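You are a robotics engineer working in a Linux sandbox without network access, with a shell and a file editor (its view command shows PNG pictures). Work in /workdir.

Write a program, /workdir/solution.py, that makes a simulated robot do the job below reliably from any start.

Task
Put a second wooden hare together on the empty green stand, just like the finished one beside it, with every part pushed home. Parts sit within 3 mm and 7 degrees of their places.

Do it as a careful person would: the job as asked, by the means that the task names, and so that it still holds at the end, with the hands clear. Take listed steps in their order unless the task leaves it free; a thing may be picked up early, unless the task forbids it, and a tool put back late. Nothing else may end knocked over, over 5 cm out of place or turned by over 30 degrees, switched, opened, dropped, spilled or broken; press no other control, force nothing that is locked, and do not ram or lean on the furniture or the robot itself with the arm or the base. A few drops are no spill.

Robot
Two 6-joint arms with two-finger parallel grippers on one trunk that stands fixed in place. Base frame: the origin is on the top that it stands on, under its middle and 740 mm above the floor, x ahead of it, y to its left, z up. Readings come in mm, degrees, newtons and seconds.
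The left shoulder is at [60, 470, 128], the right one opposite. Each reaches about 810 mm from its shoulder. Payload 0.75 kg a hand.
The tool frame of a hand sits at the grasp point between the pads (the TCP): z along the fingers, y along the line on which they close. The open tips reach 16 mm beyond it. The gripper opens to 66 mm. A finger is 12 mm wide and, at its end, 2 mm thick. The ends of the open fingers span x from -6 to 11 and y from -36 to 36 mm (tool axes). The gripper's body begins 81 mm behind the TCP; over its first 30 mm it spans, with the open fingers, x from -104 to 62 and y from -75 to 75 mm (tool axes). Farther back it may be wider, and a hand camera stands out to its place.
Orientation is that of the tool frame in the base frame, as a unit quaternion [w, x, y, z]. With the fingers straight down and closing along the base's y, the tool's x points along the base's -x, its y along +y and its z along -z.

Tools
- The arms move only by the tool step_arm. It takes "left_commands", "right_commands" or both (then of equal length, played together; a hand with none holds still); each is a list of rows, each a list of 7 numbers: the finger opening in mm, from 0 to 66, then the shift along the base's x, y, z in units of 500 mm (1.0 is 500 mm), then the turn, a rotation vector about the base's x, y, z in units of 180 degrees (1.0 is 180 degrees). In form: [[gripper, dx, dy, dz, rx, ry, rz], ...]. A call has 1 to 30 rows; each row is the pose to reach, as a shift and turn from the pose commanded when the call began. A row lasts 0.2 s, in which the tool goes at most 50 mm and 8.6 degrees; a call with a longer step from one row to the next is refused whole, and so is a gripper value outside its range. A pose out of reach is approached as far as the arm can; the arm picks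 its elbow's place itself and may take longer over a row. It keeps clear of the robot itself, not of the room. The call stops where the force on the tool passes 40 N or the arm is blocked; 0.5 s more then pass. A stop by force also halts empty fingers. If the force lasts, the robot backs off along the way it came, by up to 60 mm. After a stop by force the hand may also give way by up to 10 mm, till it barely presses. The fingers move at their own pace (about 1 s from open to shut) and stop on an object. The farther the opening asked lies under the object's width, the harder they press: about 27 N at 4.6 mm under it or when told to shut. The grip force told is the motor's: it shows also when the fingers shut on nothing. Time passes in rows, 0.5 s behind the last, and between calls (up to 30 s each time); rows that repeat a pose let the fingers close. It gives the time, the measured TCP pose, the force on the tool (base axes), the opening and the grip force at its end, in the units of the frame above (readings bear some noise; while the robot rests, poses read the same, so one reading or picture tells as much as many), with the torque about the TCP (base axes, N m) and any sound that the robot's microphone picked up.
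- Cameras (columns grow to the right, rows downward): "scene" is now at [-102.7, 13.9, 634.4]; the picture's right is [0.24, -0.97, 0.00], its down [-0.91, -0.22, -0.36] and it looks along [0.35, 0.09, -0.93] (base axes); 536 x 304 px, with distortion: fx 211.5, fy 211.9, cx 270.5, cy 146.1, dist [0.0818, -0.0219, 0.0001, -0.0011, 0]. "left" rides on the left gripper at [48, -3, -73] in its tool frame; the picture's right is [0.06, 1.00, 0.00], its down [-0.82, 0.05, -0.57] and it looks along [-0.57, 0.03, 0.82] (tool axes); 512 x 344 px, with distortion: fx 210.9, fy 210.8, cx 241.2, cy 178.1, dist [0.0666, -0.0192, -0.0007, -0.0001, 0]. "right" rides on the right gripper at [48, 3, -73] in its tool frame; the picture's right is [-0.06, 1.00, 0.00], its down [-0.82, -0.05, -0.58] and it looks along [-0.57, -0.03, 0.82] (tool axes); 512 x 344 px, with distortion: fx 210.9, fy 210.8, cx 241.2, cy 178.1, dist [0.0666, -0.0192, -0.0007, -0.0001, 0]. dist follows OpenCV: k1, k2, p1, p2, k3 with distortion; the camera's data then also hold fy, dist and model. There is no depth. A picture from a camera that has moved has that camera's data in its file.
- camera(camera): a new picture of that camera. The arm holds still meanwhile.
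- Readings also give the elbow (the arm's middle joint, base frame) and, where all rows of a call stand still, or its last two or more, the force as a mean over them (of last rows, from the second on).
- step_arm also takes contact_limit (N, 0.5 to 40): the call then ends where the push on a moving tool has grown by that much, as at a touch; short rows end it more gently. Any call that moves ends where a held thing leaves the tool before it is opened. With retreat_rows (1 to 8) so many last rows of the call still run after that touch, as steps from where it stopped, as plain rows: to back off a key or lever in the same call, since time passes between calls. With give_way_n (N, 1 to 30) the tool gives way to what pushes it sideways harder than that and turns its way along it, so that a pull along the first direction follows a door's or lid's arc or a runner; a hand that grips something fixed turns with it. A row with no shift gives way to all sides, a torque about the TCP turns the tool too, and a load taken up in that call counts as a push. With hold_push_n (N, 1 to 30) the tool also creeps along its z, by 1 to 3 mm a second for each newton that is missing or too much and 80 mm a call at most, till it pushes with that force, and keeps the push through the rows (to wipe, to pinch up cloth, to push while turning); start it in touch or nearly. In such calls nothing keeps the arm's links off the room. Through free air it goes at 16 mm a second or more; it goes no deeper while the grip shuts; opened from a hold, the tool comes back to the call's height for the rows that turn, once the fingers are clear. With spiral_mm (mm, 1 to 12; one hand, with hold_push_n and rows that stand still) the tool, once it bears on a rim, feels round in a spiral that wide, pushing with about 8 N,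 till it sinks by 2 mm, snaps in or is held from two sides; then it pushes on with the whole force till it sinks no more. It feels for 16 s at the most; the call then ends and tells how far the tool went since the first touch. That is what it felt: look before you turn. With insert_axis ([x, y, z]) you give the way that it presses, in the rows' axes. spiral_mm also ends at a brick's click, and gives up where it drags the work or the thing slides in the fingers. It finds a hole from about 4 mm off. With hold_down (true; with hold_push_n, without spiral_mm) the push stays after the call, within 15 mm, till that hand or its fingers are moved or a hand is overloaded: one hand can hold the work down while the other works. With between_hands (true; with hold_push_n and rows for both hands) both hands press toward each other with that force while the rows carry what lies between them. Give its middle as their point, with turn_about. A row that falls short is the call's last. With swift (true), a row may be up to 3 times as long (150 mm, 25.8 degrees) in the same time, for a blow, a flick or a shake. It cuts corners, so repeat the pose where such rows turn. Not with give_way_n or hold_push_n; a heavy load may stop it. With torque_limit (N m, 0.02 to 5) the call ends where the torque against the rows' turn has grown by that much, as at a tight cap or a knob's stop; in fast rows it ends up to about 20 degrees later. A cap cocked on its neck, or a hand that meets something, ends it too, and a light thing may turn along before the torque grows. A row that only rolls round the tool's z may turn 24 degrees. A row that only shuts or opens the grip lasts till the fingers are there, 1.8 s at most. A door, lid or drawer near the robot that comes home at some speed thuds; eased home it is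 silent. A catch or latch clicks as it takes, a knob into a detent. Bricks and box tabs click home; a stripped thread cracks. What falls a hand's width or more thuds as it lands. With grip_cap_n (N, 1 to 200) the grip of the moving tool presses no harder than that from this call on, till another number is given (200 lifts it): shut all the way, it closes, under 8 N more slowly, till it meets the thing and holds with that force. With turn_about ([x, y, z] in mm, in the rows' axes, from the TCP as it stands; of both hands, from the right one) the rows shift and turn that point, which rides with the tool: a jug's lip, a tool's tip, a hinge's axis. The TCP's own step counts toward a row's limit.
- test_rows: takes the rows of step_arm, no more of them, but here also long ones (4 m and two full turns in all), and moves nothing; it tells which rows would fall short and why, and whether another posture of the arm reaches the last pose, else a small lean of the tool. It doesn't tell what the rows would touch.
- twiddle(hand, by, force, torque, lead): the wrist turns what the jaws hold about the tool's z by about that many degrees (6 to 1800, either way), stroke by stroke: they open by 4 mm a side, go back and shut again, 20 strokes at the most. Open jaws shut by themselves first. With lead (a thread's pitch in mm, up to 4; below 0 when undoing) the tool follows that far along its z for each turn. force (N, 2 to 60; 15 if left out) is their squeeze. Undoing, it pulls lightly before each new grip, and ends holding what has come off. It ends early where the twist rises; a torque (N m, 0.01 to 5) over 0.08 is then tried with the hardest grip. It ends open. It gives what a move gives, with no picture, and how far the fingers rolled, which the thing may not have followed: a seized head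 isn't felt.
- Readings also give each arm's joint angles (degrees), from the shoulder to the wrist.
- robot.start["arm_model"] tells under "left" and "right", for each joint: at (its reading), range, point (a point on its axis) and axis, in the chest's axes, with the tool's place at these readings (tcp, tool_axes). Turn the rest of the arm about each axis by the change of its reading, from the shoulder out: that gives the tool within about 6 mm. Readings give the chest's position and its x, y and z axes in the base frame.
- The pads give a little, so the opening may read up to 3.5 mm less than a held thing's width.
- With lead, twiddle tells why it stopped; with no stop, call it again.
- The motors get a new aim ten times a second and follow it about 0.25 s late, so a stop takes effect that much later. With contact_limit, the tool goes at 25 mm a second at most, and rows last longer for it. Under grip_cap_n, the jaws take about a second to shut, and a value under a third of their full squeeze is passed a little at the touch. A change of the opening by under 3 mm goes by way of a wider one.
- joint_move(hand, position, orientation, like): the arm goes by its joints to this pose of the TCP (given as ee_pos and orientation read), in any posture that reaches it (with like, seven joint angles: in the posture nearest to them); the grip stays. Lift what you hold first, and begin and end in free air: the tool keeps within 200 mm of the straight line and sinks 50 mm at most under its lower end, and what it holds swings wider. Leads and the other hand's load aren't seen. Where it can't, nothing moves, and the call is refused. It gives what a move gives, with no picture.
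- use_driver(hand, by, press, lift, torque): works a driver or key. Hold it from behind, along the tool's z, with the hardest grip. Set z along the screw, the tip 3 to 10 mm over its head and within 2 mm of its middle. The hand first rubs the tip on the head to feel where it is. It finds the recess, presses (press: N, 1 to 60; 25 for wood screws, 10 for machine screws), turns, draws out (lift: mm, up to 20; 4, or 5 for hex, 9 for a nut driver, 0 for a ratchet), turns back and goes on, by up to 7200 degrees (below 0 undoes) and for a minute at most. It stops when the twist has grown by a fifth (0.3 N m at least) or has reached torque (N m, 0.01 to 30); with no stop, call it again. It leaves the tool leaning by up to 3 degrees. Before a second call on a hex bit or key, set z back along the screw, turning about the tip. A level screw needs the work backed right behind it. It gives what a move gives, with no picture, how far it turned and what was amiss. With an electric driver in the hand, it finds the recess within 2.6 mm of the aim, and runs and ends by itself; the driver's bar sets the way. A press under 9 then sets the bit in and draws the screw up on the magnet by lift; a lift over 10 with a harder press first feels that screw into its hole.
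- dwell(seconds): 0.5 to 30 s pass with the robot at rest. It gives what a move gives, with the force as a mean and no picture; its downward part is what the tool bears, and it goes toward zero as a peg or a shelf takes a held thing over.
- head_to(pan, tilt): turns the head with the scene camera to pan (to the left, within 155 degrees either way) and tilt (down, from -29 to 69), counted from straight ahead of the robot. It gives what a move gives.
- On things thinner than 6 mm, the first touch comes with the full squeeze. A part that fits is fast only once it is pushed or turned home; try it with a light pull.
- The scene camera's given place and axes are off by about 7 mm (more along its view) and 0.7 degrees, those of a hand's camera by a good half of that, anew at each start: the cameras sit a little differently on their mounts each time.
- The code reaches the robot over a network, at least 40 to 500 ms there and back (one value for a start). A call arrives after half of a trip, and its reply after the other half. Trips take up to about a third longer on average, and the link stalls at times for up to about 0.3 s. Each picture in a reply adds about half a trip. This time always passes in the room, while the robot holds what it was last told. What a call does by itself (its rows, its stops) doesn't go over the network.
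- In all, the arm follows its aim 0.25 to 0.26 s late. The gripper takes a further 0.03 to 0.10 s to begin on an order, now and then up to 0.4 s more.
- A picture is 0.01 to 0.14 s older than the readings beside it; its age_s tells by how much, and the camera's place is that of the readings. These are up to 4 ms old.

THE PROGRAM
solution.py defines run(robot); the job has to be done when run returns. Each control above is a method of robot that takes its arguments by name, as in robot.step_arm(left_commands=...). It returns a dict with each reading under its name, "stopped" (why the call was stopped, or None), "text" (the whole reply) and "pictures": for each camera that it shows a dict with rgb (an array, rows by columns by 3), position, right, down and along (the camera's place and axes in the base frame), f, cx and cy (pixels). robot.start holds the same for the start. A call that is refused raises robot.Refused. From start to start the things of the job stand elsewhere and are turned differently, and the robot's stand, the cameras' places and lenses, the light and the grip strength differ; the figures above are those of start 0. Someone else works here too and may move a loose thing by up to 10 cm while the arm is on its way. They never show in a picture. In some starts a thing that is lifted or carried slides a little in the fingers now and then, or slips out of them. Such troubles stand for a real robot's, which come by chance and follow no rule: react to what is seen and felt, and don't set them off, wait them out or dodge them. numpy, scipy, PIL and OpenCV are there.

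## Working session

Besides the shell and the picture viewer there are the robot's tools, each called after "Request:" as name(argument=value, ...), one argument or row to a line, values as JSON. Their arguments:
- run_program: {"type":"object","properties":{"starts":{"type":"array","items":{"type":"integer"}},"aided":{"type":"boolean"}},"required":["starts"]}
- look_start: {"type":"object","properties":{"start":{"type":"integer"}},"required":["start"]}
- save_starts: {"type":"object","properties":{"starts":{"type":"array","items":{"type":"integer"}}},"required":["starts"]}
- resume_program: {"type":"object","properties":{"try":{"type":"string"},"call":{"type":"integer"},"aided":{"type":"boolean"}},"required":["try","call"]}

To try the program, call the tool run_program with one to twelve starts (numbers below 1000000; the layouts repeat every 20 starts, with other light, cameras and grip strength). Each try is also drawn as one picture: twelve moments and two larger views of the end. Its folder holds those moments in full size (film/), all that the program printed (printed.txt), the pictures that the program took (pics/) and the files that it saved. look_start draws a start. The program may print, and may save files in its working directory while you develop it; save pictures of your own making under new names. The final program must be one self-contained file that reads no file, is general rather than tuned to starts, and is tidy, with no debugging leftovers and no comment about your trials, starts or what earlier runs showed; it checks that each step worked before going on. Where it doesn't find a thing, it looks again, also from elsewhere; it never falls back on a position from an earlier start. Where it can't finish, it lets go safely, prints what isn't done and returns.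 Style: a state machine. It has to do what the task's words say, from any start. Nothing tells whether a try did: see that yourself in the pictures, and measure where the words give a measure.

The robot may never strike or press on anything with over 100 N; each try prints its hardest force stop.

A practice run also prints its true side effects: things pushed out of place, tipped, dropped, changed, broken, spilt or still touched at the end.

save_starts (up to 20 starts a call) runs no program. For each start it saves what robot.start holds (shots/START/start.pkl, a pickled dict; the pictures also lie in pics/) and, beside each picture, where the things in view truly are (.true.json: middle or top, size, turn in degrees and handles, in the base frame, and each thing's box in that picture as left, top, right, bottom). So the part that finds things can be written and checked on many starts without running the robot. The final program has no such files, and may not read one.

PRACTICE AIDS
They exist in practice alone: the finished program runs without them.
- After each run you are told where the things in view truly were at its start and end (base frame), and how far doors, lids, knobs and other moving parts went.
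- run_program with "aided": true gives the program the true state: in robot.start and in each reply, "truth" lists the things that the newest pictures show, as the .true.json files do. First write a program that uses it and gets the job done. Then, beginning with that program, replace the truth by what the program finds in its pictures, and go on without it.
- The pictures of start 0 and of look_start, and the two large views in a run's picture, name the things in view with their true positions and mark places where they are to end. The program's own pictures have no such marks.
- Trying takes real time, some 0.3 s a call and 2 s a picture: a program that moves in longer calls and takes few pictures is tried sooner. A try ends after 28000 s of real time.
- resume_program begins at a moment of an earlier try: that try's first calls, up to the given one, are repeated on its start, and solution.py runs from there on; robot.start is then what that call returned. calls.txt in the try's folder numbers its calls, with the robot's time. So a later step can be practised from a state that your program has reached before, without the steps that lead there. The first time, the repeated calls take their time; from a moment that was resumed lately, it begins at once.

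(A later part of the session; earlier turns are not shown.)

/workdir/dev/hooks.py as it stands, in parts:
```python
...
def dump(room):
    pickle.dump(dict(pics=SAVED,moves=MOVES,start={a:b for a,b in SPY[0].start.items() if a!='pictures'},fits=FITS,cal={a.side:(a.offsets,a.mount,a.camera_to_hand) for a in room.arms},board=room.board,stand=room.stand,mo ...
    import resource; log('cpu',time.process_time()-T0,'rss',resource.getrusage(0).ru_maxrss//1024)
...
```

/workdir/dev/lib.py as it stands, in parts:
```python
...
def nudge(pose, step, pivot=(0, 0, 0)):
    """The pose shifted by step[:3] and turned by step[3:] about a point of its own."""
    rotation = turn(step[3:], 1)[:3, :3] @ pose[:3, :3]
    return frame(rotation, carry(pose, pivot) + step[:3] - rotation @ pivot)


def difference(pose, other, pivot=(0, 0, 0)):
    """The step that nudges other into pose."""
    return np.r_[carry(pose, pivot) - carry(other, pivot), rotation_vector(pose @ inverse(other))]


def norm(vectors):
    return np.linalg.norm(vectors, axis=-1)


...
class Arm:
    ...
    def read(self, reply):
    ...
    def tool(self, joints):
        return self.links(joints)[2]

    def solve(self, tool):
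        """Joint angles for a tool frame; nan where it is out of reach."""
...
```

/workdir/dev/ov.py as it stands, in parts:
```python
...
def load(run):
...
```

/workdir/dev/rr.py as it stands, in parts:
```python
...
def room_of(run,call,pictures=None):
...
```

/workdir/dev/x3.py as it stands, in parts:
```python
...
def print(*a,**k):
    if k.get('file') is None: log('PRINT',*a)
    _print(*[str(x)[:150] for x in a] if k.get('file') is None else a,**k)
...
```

View /workdir/v/a.png

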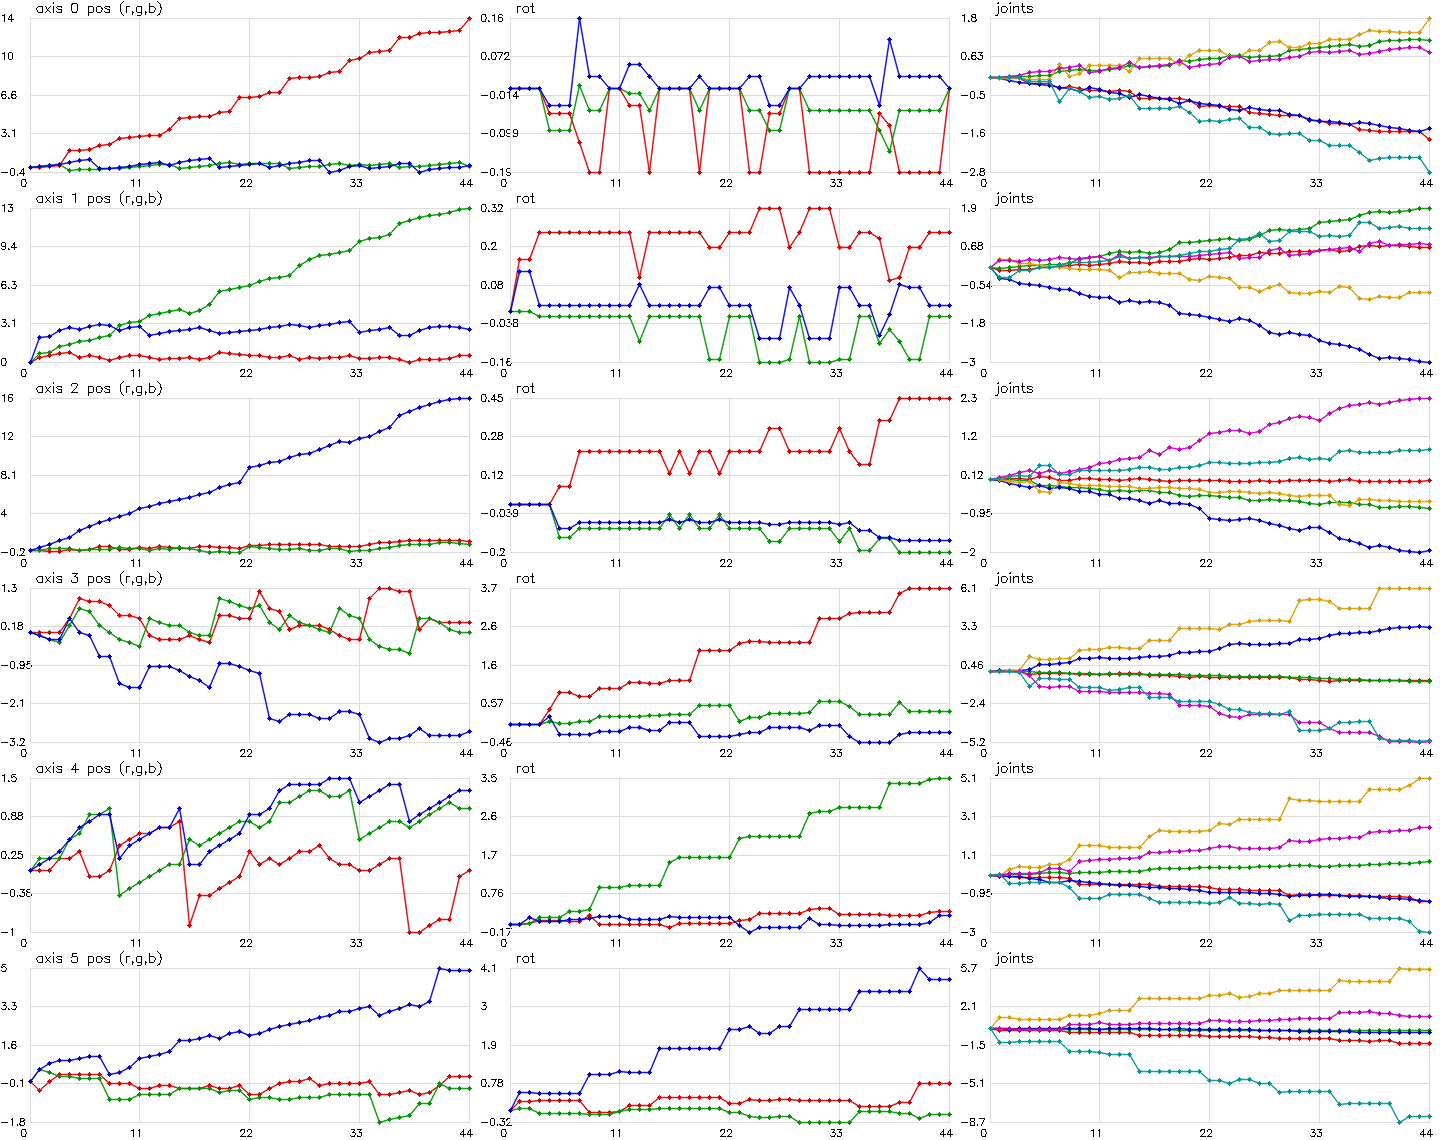

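```bash
cd /workdir/dev; export OMP_NUM_THREADS=1; cat > hz8.py <<'EOF'
from rr import *
out,M=pickle.load(open('/workdir/runs/031_start0/steps.pkl','rb'))
np.set_printoptions(precision=3)
for axis in (5,4,0):
    print('axis',axis); last=None
    for x in [x for x in out if x[0]==axis][:38]:
        R=Rotation.from_quat(np.roll(x[4],-1))
        if axis==0: print(x[1],x[3],np.round(x[2],2))
        elif last is None or x[4]!=last: print(x[1],x[3],x[4],'eul',R.as_euler('xyz'),'q',np.round(x[2],2))
        last=x[4]
EOF
python hz8.py | sed 's/  */ /g'
```

```text
axis 5
0 [252.8, -4.9, 179.4] [-0.092, 0.466, 0.819, 0.322] eul [ 2.624 -0.468 2.233] q [ 64.57 6.27 100.29 12.74 35.58 116.01]
1 [252.4, -4.4, 179.9] [-0.095, 0.462, 0.82, 0.323] eul [ 2.622 -0.472 2.243] q [ 64.41 6.27 100.29 13.75 35.54 114.74]
3 [253.1, -4.7, 180.3] [-0.094, 0.462, 0.82, 0.324] eul [ 2.619 -0.471 2.244] q [ 64.36 6.21 100.33 13.62 35.46 114.76]
8 [252.7, -5.7, 179.7] [-0.094, 0.458, 0.823, 0.321] eul [ 2.623 -0.466 2.252] q [ 64.24 6.21 100.3 13.98 35.93 113.87]
11 [252.5, -5.5, 180.4] [-0.095, 0.458, 0.824, 0.321] eul [ 2.624 -0.467 2.253] q [ 64.21 6.2 100.16 14.15 36.12 113.72]
12 [252.5, -5.5, 180.5] [-0.096, 0.458, 0.823, 0.322] eul [ 2.623 -0.47 2.253] q [ 64.17 6.15 100.29 14.41 35.92 113.55]
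15 [252.5, -5.2, 181.2] [-0.099, 0.453, 0.825, 0.323] eul [ 2.62 -0.474 2.266] q [ 63.92 6.15 100.24 15.55 36.01 111.96]
22 [252.2, -5.7, 181.4] [-0.099, 0.449, 0.828, 0.322] eul [ 2.62 -0.47 2.275] q [ 63.83 6.12 100.19 15.86 36.33 111.13]
24 [252.5, -5.6, 181.7] [-0.099, 0.448, 0.828, 0.323] eul [ 2.618 -0.47 2.278] q [ 63.78 6.1 100.21 16. 36.23 110.88]
25 [252.7, -5.7, 181.8] [-0.098, 0.449, 0.827, 0.323] eul [ 2.617 -0.469 2.275] q [ 63.83 6.07 100.21 15.69 36.19 111.27]
27 [252.8, -5.6, 182.0] [-0.099, 0.448, 0.828, 0.323] eul [ 2.618 -0.47 2.278] q [ 63.74 6.11 100.14 16.01 36.31 110.84]
29 [252.6, -5.6, 182.2] [-0.099, 0.444, 0.83, 0.323] eul [ 2.615 -0.468 2.287] q [ 63.68 6.11 100.1 16.33 36.43 110.07]
35 [252.2, -6.7, 182.3] [-0.102, 0.441, 0.832, 0.32] eul [ 2.622 -0.469 2.294] q [ 63.41 6.07 100.04 17.2 37.04 108.93]
axis 4
0 [252.2, -7.2, 184.1] [-0.102, 0.486, 0.807, 0.319] eul [ 2.649 -0.495 2.184] q [ 64.38 5.63 100.2 13.09 36.4 118.6 ]
2 [252.2, -7.0, 184.3] [-0.103, 0.485, 0.808, 0.319] eul [ 2.65 -0.496 2.187] q [ 64.31 5.67 100.12 13.4 36.49 118.19]
3 [252.4, -7.0, 184.4] [-0.104, 0.486, 0.807, 0.319] eul [ 2.651 -0.498 2.185] q [ 64.26 5.67 100.12 13.57 36.48 118.19]
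6 [252.1, -6.3, 184.9] [-0.105, 0.486, 0.807, 0.318] eul [ 2.654 -0.499 2.184] q [ 64.28 5.78 99.85 13.66 36.74 118.21]
8 [252.2, -6.2, 185.0] [-0.106, 0.486, 0.807, 0.319] eul [ 2.653 -0.502 2.185] q [ 64.22 5.76 99.91 13.92 36.61 117.97]
9 [252.6, -7.6, 184.3] [-0.109, 0.487, 0.807, 0.315] eul [ 2.664 -0.504 2.181] q [ 63.9 5.77 99.89 14.67 37.15 117.37]
12 [252.8, -7.3, 184.7] [-0.109, 0.488, 0.807, 0.315] eul [ 2.665 -0.504 2.179] q [ 63.91 5.82 99.74 14.56 37.25 117.57]
16 [251.3, -6.7, 184.2] [-0.113, 0.489, 0.807, 0.312] eul [ 2.675 -0.509 2.176] q [ 63.92 5.97 99.57 15.15 37.63 117.4 ]
17 [251.8, -6.8, 184.2] [-0.114, 0.489, 0.806, 0.312] eul [ 2.676 -0.511 2.175] q [ 63.8 5.98 99.58 15.45 37.6 117.15]
23 [252.3, -6.5, 185.0] [-0.117, 0.492, 0.805, 0.311] eul [ 2.682 -0.517 2.168] q [ 63.64 6.07 99.3 15.85 37.94 117.2 ]
24 [252.4, -6.4, 185.1] [-0.117, 0.493, 0.804, 0.311] eul [ 2.683 -0.518 2.165] q [ 63.66 6.08 99.28 15.76 37.92 117.43]
25 [252.3, -6.1, 185.4] [-0.118, 0.492, 0.804, 0.312] eul [ 2.681 -0.52 2.168] q [ 63.63 6.06 99.31 16.05 37.81 117.11]
30 [252.4, -6.0, 185.6] [-0.123, 0.492, 0.804, 0.31] eul [ 2.69 -0.527 2.167] q [ 63.33 6.18 99.11 17.14 38.23 116.24]
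31 [252.3, -6.0, 185.6] [-0.123, 0.493, 0.803, 0.31] eul [ 2.69 -0.528 2.164] q [ 63.37 6.16 99.14 17.04 38.17 116.49]
33 [252.2, -6.7, 185.2] [-0.123, 0.494, 0.804, 0.309] eul [ 2.693 -0.527 2.162] q [ 63.34 6.11 99.21 17. 38.3 116.54]
axis 0
0 [259.6, -6.9, 184.2] [ 64.1 5.87 100.12 11.4 35.28 118.35]
1 [259.6, -6.8, 184.3] [ 64.1 5.88 100.09 11.39 35.3 118.37]
2 [259.7, -6.7, 184.4] [ 64.1 5.9 100.04 11.39 35.33 118.37]
3 [259.8, -6.6, 184.5] [ 64.09 5.92 100. 11.39 35.36 118.36]
4 [261.1, -7.2, 184.7] [ 63.93 5.91 99.96 11.36 35.43 118.23]
5 [261.1, -7.1, 184.8] [ 63.94 5.92 99.92 11.34 35.45 118.25]
6 [261.2, -7.1, 184.9] [ 63.92 5.92 99.9 11.35 35.48 118.24]
7 [261.6, -7.1, 184.1] [ 63.78 6.05 99.85 11.78 35.57 117.67]
8 [261.7, -7.0, 184.1] [ 63.85 6.08 99.8 11.45 35.59 118.05]
9 [262.2, -7.0, 184.2] [ 63.78 6.11 99.73 11.51 35.63 117.95]
10 [262.3, -6.9, 184.3] [ 63.73 6.08 99.83 11.76 35.44 117.78]
11 [262.4, -6.8, 184.5] [ 63.72 6.09 99.77 11.76 35.48 117.79]
12 [262.5, -6.7, 184.6] [ 63.71 6.12 99.69 11.77 35.57 117.71]
13 [262.5, -6.6, 184.7] [ 63.72 6.13 99.66 11.76 35.59 117.73]
14 [263.0, -6.6, 184.4] [ 63.7 6.23 99.53 11.58 35.72 117.84]
15 [264.0, -7.0, 184.7] [ 63.49 6.18 99.62 11.98 35.59 117.44]
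16 [264.1, -6.9, 184.8] [ 63.49 6.19 99.57 11.98 35.62 117.44]
17 [264.2, -6.8, 184.9] [ 63.48 6.21 99.53 11.98 35.65 117.43]
18 [264.2, -6.7, 185.0] [ 63.49 6.22 99.49 11.96 35.67 117.45]
19 [264.6, -6.5, 184.2] [ 63.49 6.38 99.37 11.79 35.77 117.51]
20 [264.7, -6.4, 184.3] [ 63.44 6.35 99.47 12.04 35.58 117.34]
21 [265.9, -6.6, 184.4] [ 63.27 6.41 99.37 12.21 35.65 117.07]
22 [265.9, -6.5, 184.5] [ 63.27 6.42 99.34 12.2 35.67 117.09]
23 [266.0, -6.5, 184.6] [ 63.26 6.42 99.31 12.21 35.7 117.08]
24 [266.4, -6.5, 184.2] [ 63.25 6.53 99.18 12.03 35.87 117.14]
25 [266.4, -6.5, 184.4] [ 63.25 6.52 99.15 12.02 35.9 117.15]
26 [267.6, -7.0, 184.6] [ 63.07 6.47 99.24 12.21 35.76 116.89]
27 [267.7, -6.9, 184.7] [ 63.06 6.49 99.19 12.21 35.78 116.89]
28 [267.7, -6.8, 184.8] [ 63.01 6.5 99.17 12.44 35.81 116.7 ]
29 [267.8, -6.8, 184.8] [ 63. 6.51 99.16 12.46 35.82 116.68]
30 [268.2, -6.6, 183.8] [ 63. 6.68 99.06 12.29 35.89 116.73]
31 [268.3, -6.5, 183.9] [ 62.99 6.7 99.01 12.29 35.91 116.73]
32 [269.3, -6.7, 184.3] [ 62.85 6.73 98.89 12.42 36.03 116.52]
33 [269.4, -6.6, 184.4] [ 62.84 6.75 98.85 12.41 36.06 116.52]
34 [270.0, -6.7, 184.1] [ 62.75 6.8 98.84 12.52 36.03 116.37]
35 [270.1, -6.6, 184.2] [ 62.75 6.82 98.8 12.51 36.06 116.37]
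36 [270.2, -6.5, 184.3] [ 62.74 6.83 98.75 12.51 36.09 116.37]
37 [271.3, -6.9, 184.6] [ 62.58 6.79 98.81 12.68 35.96 116.15]
```

```bash
cd /workdir/dev; export OMP_NUM_THREADS=1; cat > hz8.py <<'EOF'
from rr import *
out,M=pickle.load(open('/workdir/runs/031_start0/steps.pkl','rb'))
for axis in (4,2,0):
    print('axis',axis)
    for x in [x for x in out if x[0]==axis][8:32]:
        r=[m[2] for m in M if m[2]['right_ee_pos'] is x[3]][0]
        print(x[1],*x[3],'|',*x[4],'|',*np.delete(x[5],2),'|',*r['right_elbow'],'|',*r['right_force'])
EOF
python hz8.py | sed 's/  */ /g'
```

```text
axis 4
8 252.2 -6.2 185.0 | -0.106 0.486 0.807 0.319 | 64.3 5.7 99.9 13.8 36.6 118.1 | 99.2 -390.1 421.1 | -0.9 -2.2 -0.2
9 252.6 -7.6 184.3 | -0.109 0.487 0.807 0.315 | 63.9 5.7 99.9 14.7 37.2 117.4 | 99.2 -390.1 421.1 | -3.0 -2.8 -0.9
10 252.7 -7.5 184.5 | -0.109 0.487 0.807 0.315 | 63.9 5.7 99.9 14.7 37.2 117.4 | 99.2 -390.1 421.1 | -2.0 -3.3 -0.4
11 252.8 -7.4 184.6 | -0.109 0.487 0.807 0.315 | 63.9 5.7 99.8 14.7 37.2 117.4 | 99.2 -390.1 421.1 | -0.6 -3.6 -0.8
12 252.8 -7.3 184.7 | -0.109 0.488 0.807 0.315 | 63.9 5.8 99.8 14.7 37.2 117.4 | 99.2 -390.1 421.1 | -1.4 -2.8 -0.3
13 252.9 -7.2 184.8 | -0.109 0.488 0.807 0.315 | 63.9 5.8 99.8 14.7 37.2 117.4 | 99.2 -390.1 421.1 | -2.1 -2.7 -0.1
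14 252.9 -7.1 184.8 | -0.109 0.488 0.807 0.315 | 63.9 5.8 99.8 14.7 37.2 117.4 | 99.2 -390.1 421.1 | -1.9 -2.4 -0.5
15 253.0 -7.1 185.1 | -0.109 0.488 0.807 0.315 | 63.9 5.8 99.8 14.7 37.2 117.4 | 99.2 -390.1 421.1 | -1.0 -2.6 -0.3
16 251.3 -6.7 184.2 | -0.113 0.489 0.807 0.312 | 63.9 5.9 99.6 15.4 37.6 117.2 | 100.1 -389.2 420.1 | -1.7 -4.0 -1.5
17 251.8 -6.8 184.2 | -0.114 0.489 0.806 0.312 | 63.8 6.0 99.6 15.5 37.7 117.0 | 100.1 -389.2 420.1 | -1.4 -3.3 -1.0
18 251.8 -6.7 184.4 | -0.114 0.489 0.806 0.312 | 63.8 6.0 99.5 15.5 37.7 117.0 | 100.1 -389.2 420.1 | -3.2 -3.3 -1.3
19 251.9 -6.6 184.5 | -0.114 0.489 0.806 0.312 | 63.7 6.0 99.5 15.5 37.7 117.0 | 100.1 -389.2 420.1 | -1.7 -3.9 -1.3
20 252.0 -6.5 184.6 | -0.114 0.489 0.806 0.312 | 63.7 6.0 99.5 15.5 37.7 117.0 | 100.1 -389.2 420.1 | -1.7 -2.8 0.5
21 252.1 -6.4 184.7 | -0.114 0.489 0.806 0.312 | 63.7 6.0 99.4 15.5 37.7 117.0 | 100.1 -389.2 420.1 | -1.8 -2.7 -1.2
22 252.5 -6.4 185.0 | -0.114 0.489 0.806 0.312 | 63.7 6.0 99.4 15.5 37.7 117.0 | 100.1 -389.2 420.1 | -2.2 -2.2 0.2
23 252.3 -6.5 185.0 | -0.117 0.492 0.805 0.311 | 63.7 6.0 99.4 15.9 37.8 117.2 | 100.1 -389.2 420.1 | -2.0 -2.8 -0.9
24 252.4 -6.4 185.1 | -0.117 0.493 0.804 0.311 | 63.7 6.0 99.4 15.8 37.9 117.3 | 100.1 -389.2 420.1 | -0.8 -2.2 -1.3
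25 252.3 -6.1 185.4 | -0.118 0.492 0.804 0.312 | 63.6 6.0 99.3 16.2 37.9 117.0 | 100.1 -389.2 420.1 | -2.4 -2.3 -0.6
26 252.4 -6.1 185.5 | -0.118 0.492 0.804 0.312 | 63.6 6.1 99.3 16.2 37.9 117.0 | 100.1 -389.2 420.1 | -1.8 -2.5 -0.4
27 252.5 -6.0 185.5 | -0.118 0.492 0.804 0.312 | 63.6 6.1 99.3 16.2 37.9 117.0 | 100.1 -389.2 420.1 | -1.6 -1.4 -0.6
28 252.5 -5.9 185.5 | -0.118 0.492 0.804 0.312 | 63.6 6.1 99.3 16.2 37.9 117.0 | 100.1 -389.2 420.1 | -1.0 -3.0 -0.1
29 252.6 -5.9 185.5 | -0.118 0.492 0.804 0.312 | 63.6 6.1 99.2 16.2 37.9 117.0 | 101.2 -388.1 419.9 | -0.8 -2.3 -0.3
30 252.4 -6.0 185.6 | -0.123 0.492 0.804 0.31 | 63.4 6.1 99.2 17.1 38.1 116.3 | 101.2 -389.1 420.1 | -1.7 -1.8 -0.3
31 252.3 -6.0 185.6 | -0.123 0.493 0.803 0.31 | 63.4 6.1 99.2 17.2 38.1 116.3 | 101.2 -389.1 420.1 | -0.9 -1.7 -1.2
axis 2
8 252.9 -5.6 183.3 | -0.088 0.481 0.812 0.319 | 65.1 6.0 99.5 10.2 36.6 120.2 | 98.2 -388.0 420.1 | -0.9 1.5 -1.9
9 252.6 -5.4 183.7 | -0.088 0.481 0.812 0.319 | 65.1 6.0 99.5 10.2 36.7 120.2 | 98.2 -388.0 420.1 | 1.0 0.5 -2.7
10 252.6 -5.5 184.0 | -0.088 0.481 0.812 0.319 | 65.1 6.0 99.5 10.2 36.8 120.2 | 98.2 -388.0 420.1 | -0.2 0.2 -2.2
11 252.8 -5.5 184.5 | -0.088 0.481 0.812 0.319 | 65.1 6.0 99.4 10.2 36.8 120.2 | 98.2 -388.0 420.1 | 0.9 0.0 -2.1
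12 252.7 -5.7 184.7 | -0.088 0.481 0.812 0.319 | 65.1 6.0 99.4 10.1 36.9 120.3 | 98.2 -388.0 420.1 | 0.3 0.6 -2.3
13 252.9 -5.5 185.1 | -0.088 0.481 0.812 0.319 | 65.1 5.9 99.4 10.1 36.9 120.3 | 98.2 -388.0 420.1 | 0.3 0.9 -2.8
14 252.8 -5.6 185.3 | -0.088 0.481 0.812 0.319 | 65.1 5.9 99.3 10.1 37.0 120.3 | 98.2 -388.0 420.1 | -0.1 0.4 -2.7
15 252.7 -5.4 185.5 | -0.088 0.481 0.812 0.319 | 65.1 5.9 99.3 10.1 37.0 120.3 | 98.2 -388.0 420.1 | -0.4 0.1 -2.9
16 252.7 -5.5 185.7 | -0.088 0.481 0.812 0.318 | 65.1 5.9 99.3 10.1 37.1 120.3 | 98.2 -388.0 420.1 | 0.9 0.1 -2.2
17 252.9 -5.7 186.0 | -0.088 0.481 0.812 0.319 | 65.0 5.9 99.2 10.1 37.1 120.3 | 98.0 -388.9 420.2 | -0.4 -0.2 -2.1
18 252.9 -5.9 186.2 | -0.088 0.481 0.812 0.318 | 65.0 5.8 99.2 10.1 37.2 120.3 | 98.0 -388.9 420.2 | -0.1 0.2 -2.5
19 252.8 -5.8 186.8 | -0.088 0.481 0.812 0.319 | 65.0 5.8 99.2 10.1 37.2 120.3 | 98.0 -388.9 420.2 | 0.0 0.5 -2.6
20 252.8 -5.9 187.1 | -0.088 0.481 0.812 0.319 | 65.0 5.8 99.1 10.1 37.3 120.4 | 98.0 -388.9 420.2 | 0.1 -0.1 -1.9
21 252.7 -5.9 187.3 | -0.088 0.481 0.812 0.318 | 65.0 5.8 99.1 10.0 37.4 120.4 | 98.0 -388.9 421.1 | 0.4 0.3 -1.6
22 253.0 -5.3 189.0 | -0.088 0.481 0.812 0.319 | 65.0 5.8 98.9 10.0 37.5 120.4 | 98.0 -388.9 421.1 | -0.1 -1.0 -2.0
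23 253.0 -5.4 189.2 | -0.088 0.481 0.812 0.319 | 65.0 5.7 98.8 10.0 37.6 120.4 | 98.0 -388.9 421.1 | 0.0 0.7 -1.6
24 253.1 -5.5 189.5 | -0.088 0.481 0.812 0.319 | 65.0 5.7 98.8 10.0 37.6 120.4 | 98.0 -388.9 421.1 | 0.1 0.6 -2.2
25 253.1 -5.6 189.6 | -0.088 0.481 0.812 0.319 | 65.0 5.7 98.8 10.0 37.7 120.4 | 98.0 -388.9 421.1 | 0.8 0.5 -2.9
26 253.1 -5.6 190.0 | -0.088 0.481 0.812 0.32 | 65.0 5.7 98.7 10.0 37.7 120.4 | 98.0 -388.9 421.1 | 0.3 0.8 -2.4
27 253.1 -5.5 190.4 | -0.088 0.481 0.812 0.32 | 65.0 5.7 98.7 10.0 37.7 120.4 | 98.0 -388.9 421.1 | -0.4 0.5 -2.0
28 253.1 -5.7 190.5 | -0.088 0.481 0.812 0.319 | 65.0 5.6 98.7 9.9 37.9 120.5 | 96.9 -390.0 420.9 | -0.4 0.3 -2.7
29 253.1 -5.7 190.9 | -0.088 0.481 0.812 0.319 | 65.0 5.6 98.6 9.9 37.9 120.5 | 96.9 -390.0 420.9 | 0.6 0.3 -2.8
30 252.9 -5.5 191.4 | -0.088 0.481 0.812 0.319 | 65.0 5.6 98.6 9.9 37.9 120.5 | 96.9 -390.0 420.9 | 0.3 0.7 -1.9
31 252.9 -5.5 191.8 | -0.088 0.481 0.812 0.319 | 65.0 5.6 98.6 9.9 37.9 120.5 | 96.9 -390.0 420.9 | 0.4 1.3 -2.6
axis 0
8 261.7 -7.0 184.1 | -0.087 0.479 0.81 0.327 | 63.8 6.0 99.9 11.8 35.4 117.7 | 100.0 -389.0 419.9 | -1.8 -3.0 -0.1
9 262.2 -7.0 184.2 | -0.087 0.479 0.81 0.327 | 63.7 6.1 99.9 11.8 35.4 117.6 | 100.0 -389.0 419.9 | -1.8 -4.1 -1.1
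10 262.3 -6.9 184.3 | -0.088 0.479 0.809 0.328 | 63.7 6.1 99.8 11.9 35.4 117.6 | 100.0 -389.0 419.9 | -1.8 -4.1 -0.2
11 262.4 -6.8 184.5 | -0.088 0.479 0.809 0.328 | 63.7 6.1 99.8 11.9 35.4 117.6 | 100.0 -387.9 419.9 | -1.7 -3.4 -0.9
12 262.5 -6.7 184.6 | -0.088 0.479 0.81 0.328 | 63.7 6.1 99.8 11.9 35.4 117.6 | 100.0 -387.9 419.9 | -2.2 -2.9 -1.5
13 262.5 -6.6 184.7 | -0.088 0.479 0.81 0.328 | 63.7 6.1 99.7 11.9 35.5 117.6 | 100.0 -387.9 419.9 | -2.0 -2.7 -0.7
14 263.0 -6.6 184.4 | -0.087 0.479 0.81 0.327 | 63.6 6.2 99.6 11.9 35.6 117.5 | 100.8 -387.9 420.0 | -1.8 -4.2 -0.8
15 264.0 -7.0 184.7 | -0.088 0.479 0.809 0.328 | 63.5 6.2 99.6 12.1 35.6 117.3 | 100.8 -387.9 420.0 | -1.1 -2.1 -0.9
16 264.1 -6.9 184.8 | -0.088 0.479 0.809 0.328 | 63.5 6.2 99.6 12.1 35.6 117.3 | 100.8 -387.9 420.0 | -2.2 -2.5 -0.7
17 264.2 -6.8 184.9 | -0.088 0.479 0.809 0.328 | 63.5 6.2 99.5 12.1 35.6 117.3 | 100.8 -387.9 420.0 | -1.5 -2.6 -1.0
18 264.2 -6.7 185.0 | -0.088 0.479 0.809 0.328 | 63.5 6.2 99.5 12.1 35.6 117.3 | 100.8 -387.9 420.0 | -1.6 -2.1 0.1
19 264.6 -6.5 184.2 | -0.087 0.479 0.81 0.327 | 63.4 6.3 99.5 12.1 35.6 117.1 | 101.0 -386.8 420.0 | -2.2 -3.5 -1.6
20 264.7 -6.4 184.3 | -0.088 0.479 0.809 0.328 | 63.4 6.3 99.5 12.2 35.6 117.1 | 101.0 -386.8 420.0 | -3.0 -3.6 -1.1
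21 265.9 -6.6 184.4 | -0.088 0.479 0.809 0.328 | 63.2 6.4 99.4 12.3 35.6 116.9 | 101.8 -387.0 420.0 | -2.4 -3.5 -0.3
22 265.9 -6.5 184.5 | -0.088 0.479 0.809 0.328 | 63.2 6.4 99.4 12.3 35.6 116.9 | 101.8 -387.0 420.0 | -1.8 -2.8 -0.8
23 266.0 -6.5 184.6 | -0.088 0.479 0.809 0.328 | 63.2 6.4 99.4 12.3 35.6 116.9 | 101.8 -387.0 420.0 | -1.7 -3.3 -0.9
24 266.4 -6.5 184.2 | -0.087 0.479 0.81 0.327 | 63.2 6.5 99.3 12.3 35.8 116.8 | 101.9 -386.9 418.8 | -2.1 -3.8 -0.5
25 266.4 -6.5 184.4 | -0.087 0.479 0.81 0.327 | 63.2 6.5 99.3 12.3 35.8 116.8 | 101.9 -386.9 418.8 | -1.8 -4.6 -0.8
26 267.6 -7.0 184.6 | -0.087 0.479 0.809 0.328 | 63.0 6.5 99.2 12.5 35.8 116.5 | 101.9 -386.9 418.8 | -2.1 -2.8 -0.5
27 267.7 -6.9 184.7 | -0.087 0.479 0.809 0.328 | 63.0 6.5 99.2 12.5 35.8 116.5 | 101.9 -386.9 418.8 | -2.2 -1.6 -0.6
28 267.7 -6.8 184.8 | -0.088 0.479 0.809 0.328 | 63.0 6.5 99.2 12.5 35.8 116.5 | 101.9 -386.9 418.8 | -1.6 -2.2 -0.6
29 267.8 -6.8 184.8 | -0.088 0.479 0.809 0.328 | 63.0 6.5 99.2 12.5 35.8 116.5 | 101.9 -386.9 418.8 | -1.4 -1.4 0.3
30 268.2 -6.6 183.8 | -0.087 0.479 0.81 0.327 | 62.9 6.6 99.1 12.6 35.8 116.4 | 103.1 -385.9 419.0 | -2.3 -2.8 -0.6
31 268.3 -6.5 183.9 | -0.087 0.479 0.81 0.327 | 62.9 6.7 99.1 12.6 35.8 116.4 | 103.1 -385.9 419.0 | -1.7 -3.5 -0.7
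```

```bash
cd /workdir/dev; export OMP_NUM_THREADS=1; cat > hz9.py <<'EOF'
from rr import *
import itertools
D,room=room_of('026_start32',0); a=room.arms[1]
def cmds(base,call,run):
    D,_=room_of(base,0); a.read(D['start']); cmd=a.tool(a.joints); out=[]
    M=[m for m in D['moves'] if m[0]<=call]+[(n+1000,k,r) for n,k,r in load(run)['moves']]
    for n,k,r in M:
        if 'right_commands' not in k: continue
        row=np.array(k['right_commands']); P=[cmd]+[nudge(cmd,np.r_[w[1:4]*500,w[4:]*180]) for w in row]; cmd=P[-1]
        if 1000<n<1190: out.append((P,np.delete(r['right_joint angles'],2)))
    return out
SEQ=[cmds('026_start32',320,'029_start32'),cmds('026_start27',460,'030_start27')]
pickle.dump(SEQ,open('hz9.pkl','wb'))
def jac(q):
    T=a.tool(q); return np.array([difference(a.tool(q+.01*e),T)/.01 for e in np.eye(6)]).T
def simulate(seq,pt,rt,lam,w,ticks=2):
    q=a.solve(seq[0][0][0]); J=jac(q)*np.r_[[1e-3]*3,[np.radians(1)*w]*3][:,None]/np.radians(1); G=J.T@np.linalg.inv(J@J.T+lam**2*np.eye(6)); out=[]
    for P,_ in seq:
        for A,B in zip(P,P[1:]):
            d=difference(B,A)
            for t in range(1,ticks+1):
                T=nudge(A,d*t/ticks)
                for it in range(30):
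                    e=difference(T,a.tool(q))
                    if norm(e[:3])<pt and norm(e[3:])<rt: break
                    q=q+np.degrees(G@np.r_[e[:3]*1e-3,np.radians(e[3:])*w])
        out.append(q)
    return np.array(out)
def score(c,q):
    def res(x):
        off,pl=x[:6],np.abs(x[6:]); cc=c-off
        return (q[1:]-np.clip(q[:-1],cc[1:]-pl,cc[1:]+pl))
    x=least_squares(lambda x:res(x).ravel(),np.r_[np.median(c-q,0),.12,.5,.4,.2,.22,.15],loss='soft_l1',f_scale=.2).x
    return res(x).std(0),np.abs(x[6:])
if __name__=='__main__':
  for pt,rt,lam,w,t in [(.01,.01,1e-4,1,1),(1,.573,1e-4,1,2),(1,.573,1e-4,1,1),(1,.573,.05,1,2),(1,.573,.1,1,2),(1,.573,.05,.3,2),(1.5,.573,.02,1,2),(2,.573,.02,1,2),(.5,.573,.05,.3,2),(1,.573,.02,1,5),(1.5,.573,.02,1,5)]:
    seq=SEQ[0]; print(pt,rt,lam,w,t,*score(simulate(seq,pt,rt,lam,w,t),np.array([s[1] for s in seq])),flush=True)
EOF
python hz9.py
```

```text
0.01 0.01 0.0001 1 1 [0.06 0.09 0.16 0.37 0.22 0.43] [0.21 0.69 0.5  0.34 0.24 0.35]
1 0.573 0.0001 1 2 [0.06 0.09 0.16 0.4  0.22 0.46] [0.21 0.68 0.5  0.4  0.21 0.42]
1 0.573 0.0001 1 1 [0.06 0.09 0.16 0.41 0.22 0.48] [0.22 0.68 0.51 0.46 0.2  0.54]
1 0.573 0.05 1 2 [0.06 0.09 0.15 0.4  0.22 0.45] [0.21 0.66 0.46 0.36 0.17 0.36]
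1 0.573 0.1 1 2 [0.06 0.1  0.15 0.38 0.23 0.44] [0.21 0.6  0.4  0.27 0.15 0.26]
1 0.573 0.05 0.3 2 [0.06 0.09 0.14 0.39 0.22 0.45] [0.21 0.65 0.43 0.22 0.12 0.21]
1.5 0.573 0.02 1 2 [0.06 0.1  0.15 0.41 0.23 0.47] [0.21 0.68 0.49 0.4  0.2  0.43]
2 0.573 0.02 1 2 [0.06 0.1  0.15 0.4  0.26 0.46] [0.21 0.67 0.49 0.36 0.18 0.4 ]
0.5 0.573 0.05 0.3 2 [0.06 0.09 0.15 0.38 0.22 0.44] [0.2  0.66 0.46 0.24 0.18 0.22]
1 0.573 0.02 1 5 [0.06 0.09 0.15 0.41 0.25 0.46] [0.2  0.65 0.42 0.26 0.08 0.28]
1.5 0.573 0.02 1 5 [0.06 0.1  0.16 0.39 0.25 0.45] [0.18 0.59 0.35 0.23 0.04 0.23]
```

```bash
cd /workdir; wc -l src/*.py; ls dev; ls runs | tail -20
```

```text
    85 src/a_geometry.py
   139 src/b_shapes.py
   225 src/c_parts.py
   350 src/d_vision.py
   313 src/e_arm.py
   169 src/f_room.py
   159 src/g_planner.py
   398 src/h_finder.py
   374 src/i_job.py
  2212 total
a.log
an10.py
an11.py
an3.pkl
an3.py
an3b.py
an4.py
an5.py
an6.pkl
an6.py
an7.py
an8.py
an9.py
ba1.pkl
ba1.py
ba2.py
base.py
bias.py
bl1.py
bl2.py
bl3.py
bl4.py
build.py
col1.py
det1.py
e1.py
e2.py
e3.py
e4.py
e5.py
e6.py
e7.py
e8.py
ed.py
eg1.py
eg2.py
eg3.pkl
eg3.py
eg4.py
fake.py
fit_finger.py
fit_hare.py
fit_parts.py
fit_stand.py
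fs1.py
fs2.py
fz.py
hooks.py
hz1.pkl
hz1.py
hz2.py
hz3.py
hz4.py
hz5.pkl
hz5.py
hz6.py
hz7.py
hz8.py
hz9.pkl
hz9.py
id1.pkl
id1.py
idp1.py
jm1.py
jm2.py
jm3.py
lag1.py
lag2.py
lag3.py
lag4.py
lag5.pkl
lag5.py
lag6.py
lag7.py
lag8.py
lg.sh
lib.py
mlp.npy
models0.py
mont.py
mv.py
ov.py
pa.log
pa.npy
paint.npy
par0.pkl
par1.pkl
pb.log
pb.npy
pl1.py
pl2.py
pl2b.py
pl3.py
pl4.py
pl5.py
pl6.py
pl7.py
plot.py
post.py
pt1.py
pt2.py
pt3.py
pt4.py
pt5.py
rr.py
rs.py
sc1.py
sf.py
sf_all.py
sf_board.py
sf_body.py
sf_hare.py
show.py
show.sh
show2.py
sim.py
sl1.py
sm.py
sp1.py
src_016
src_019
src_020
src_026
st1.py
st2.py
st3.py
st4.py
st5.py
st6.py
state.py
t1.py
t2.py
t3.py
t4.py
t5.py
t6.py
trk.py
tw1.py
tw2.py
vis0.py
wall1.py
x1.py
x2.py
x3.py
x4.py
x5.py
x6.py
x7.py
x8.py
zm.py
026_start20
026_start23
026_start25
026_start26
026_start27
026_start28
026_start32
026_start35
026_start38
026_start7
027_start32
028_start27
029_start32
030_start27
031_start0
fake_start1
fake_start15
fake_start7
fake_start8
fake_start9
```

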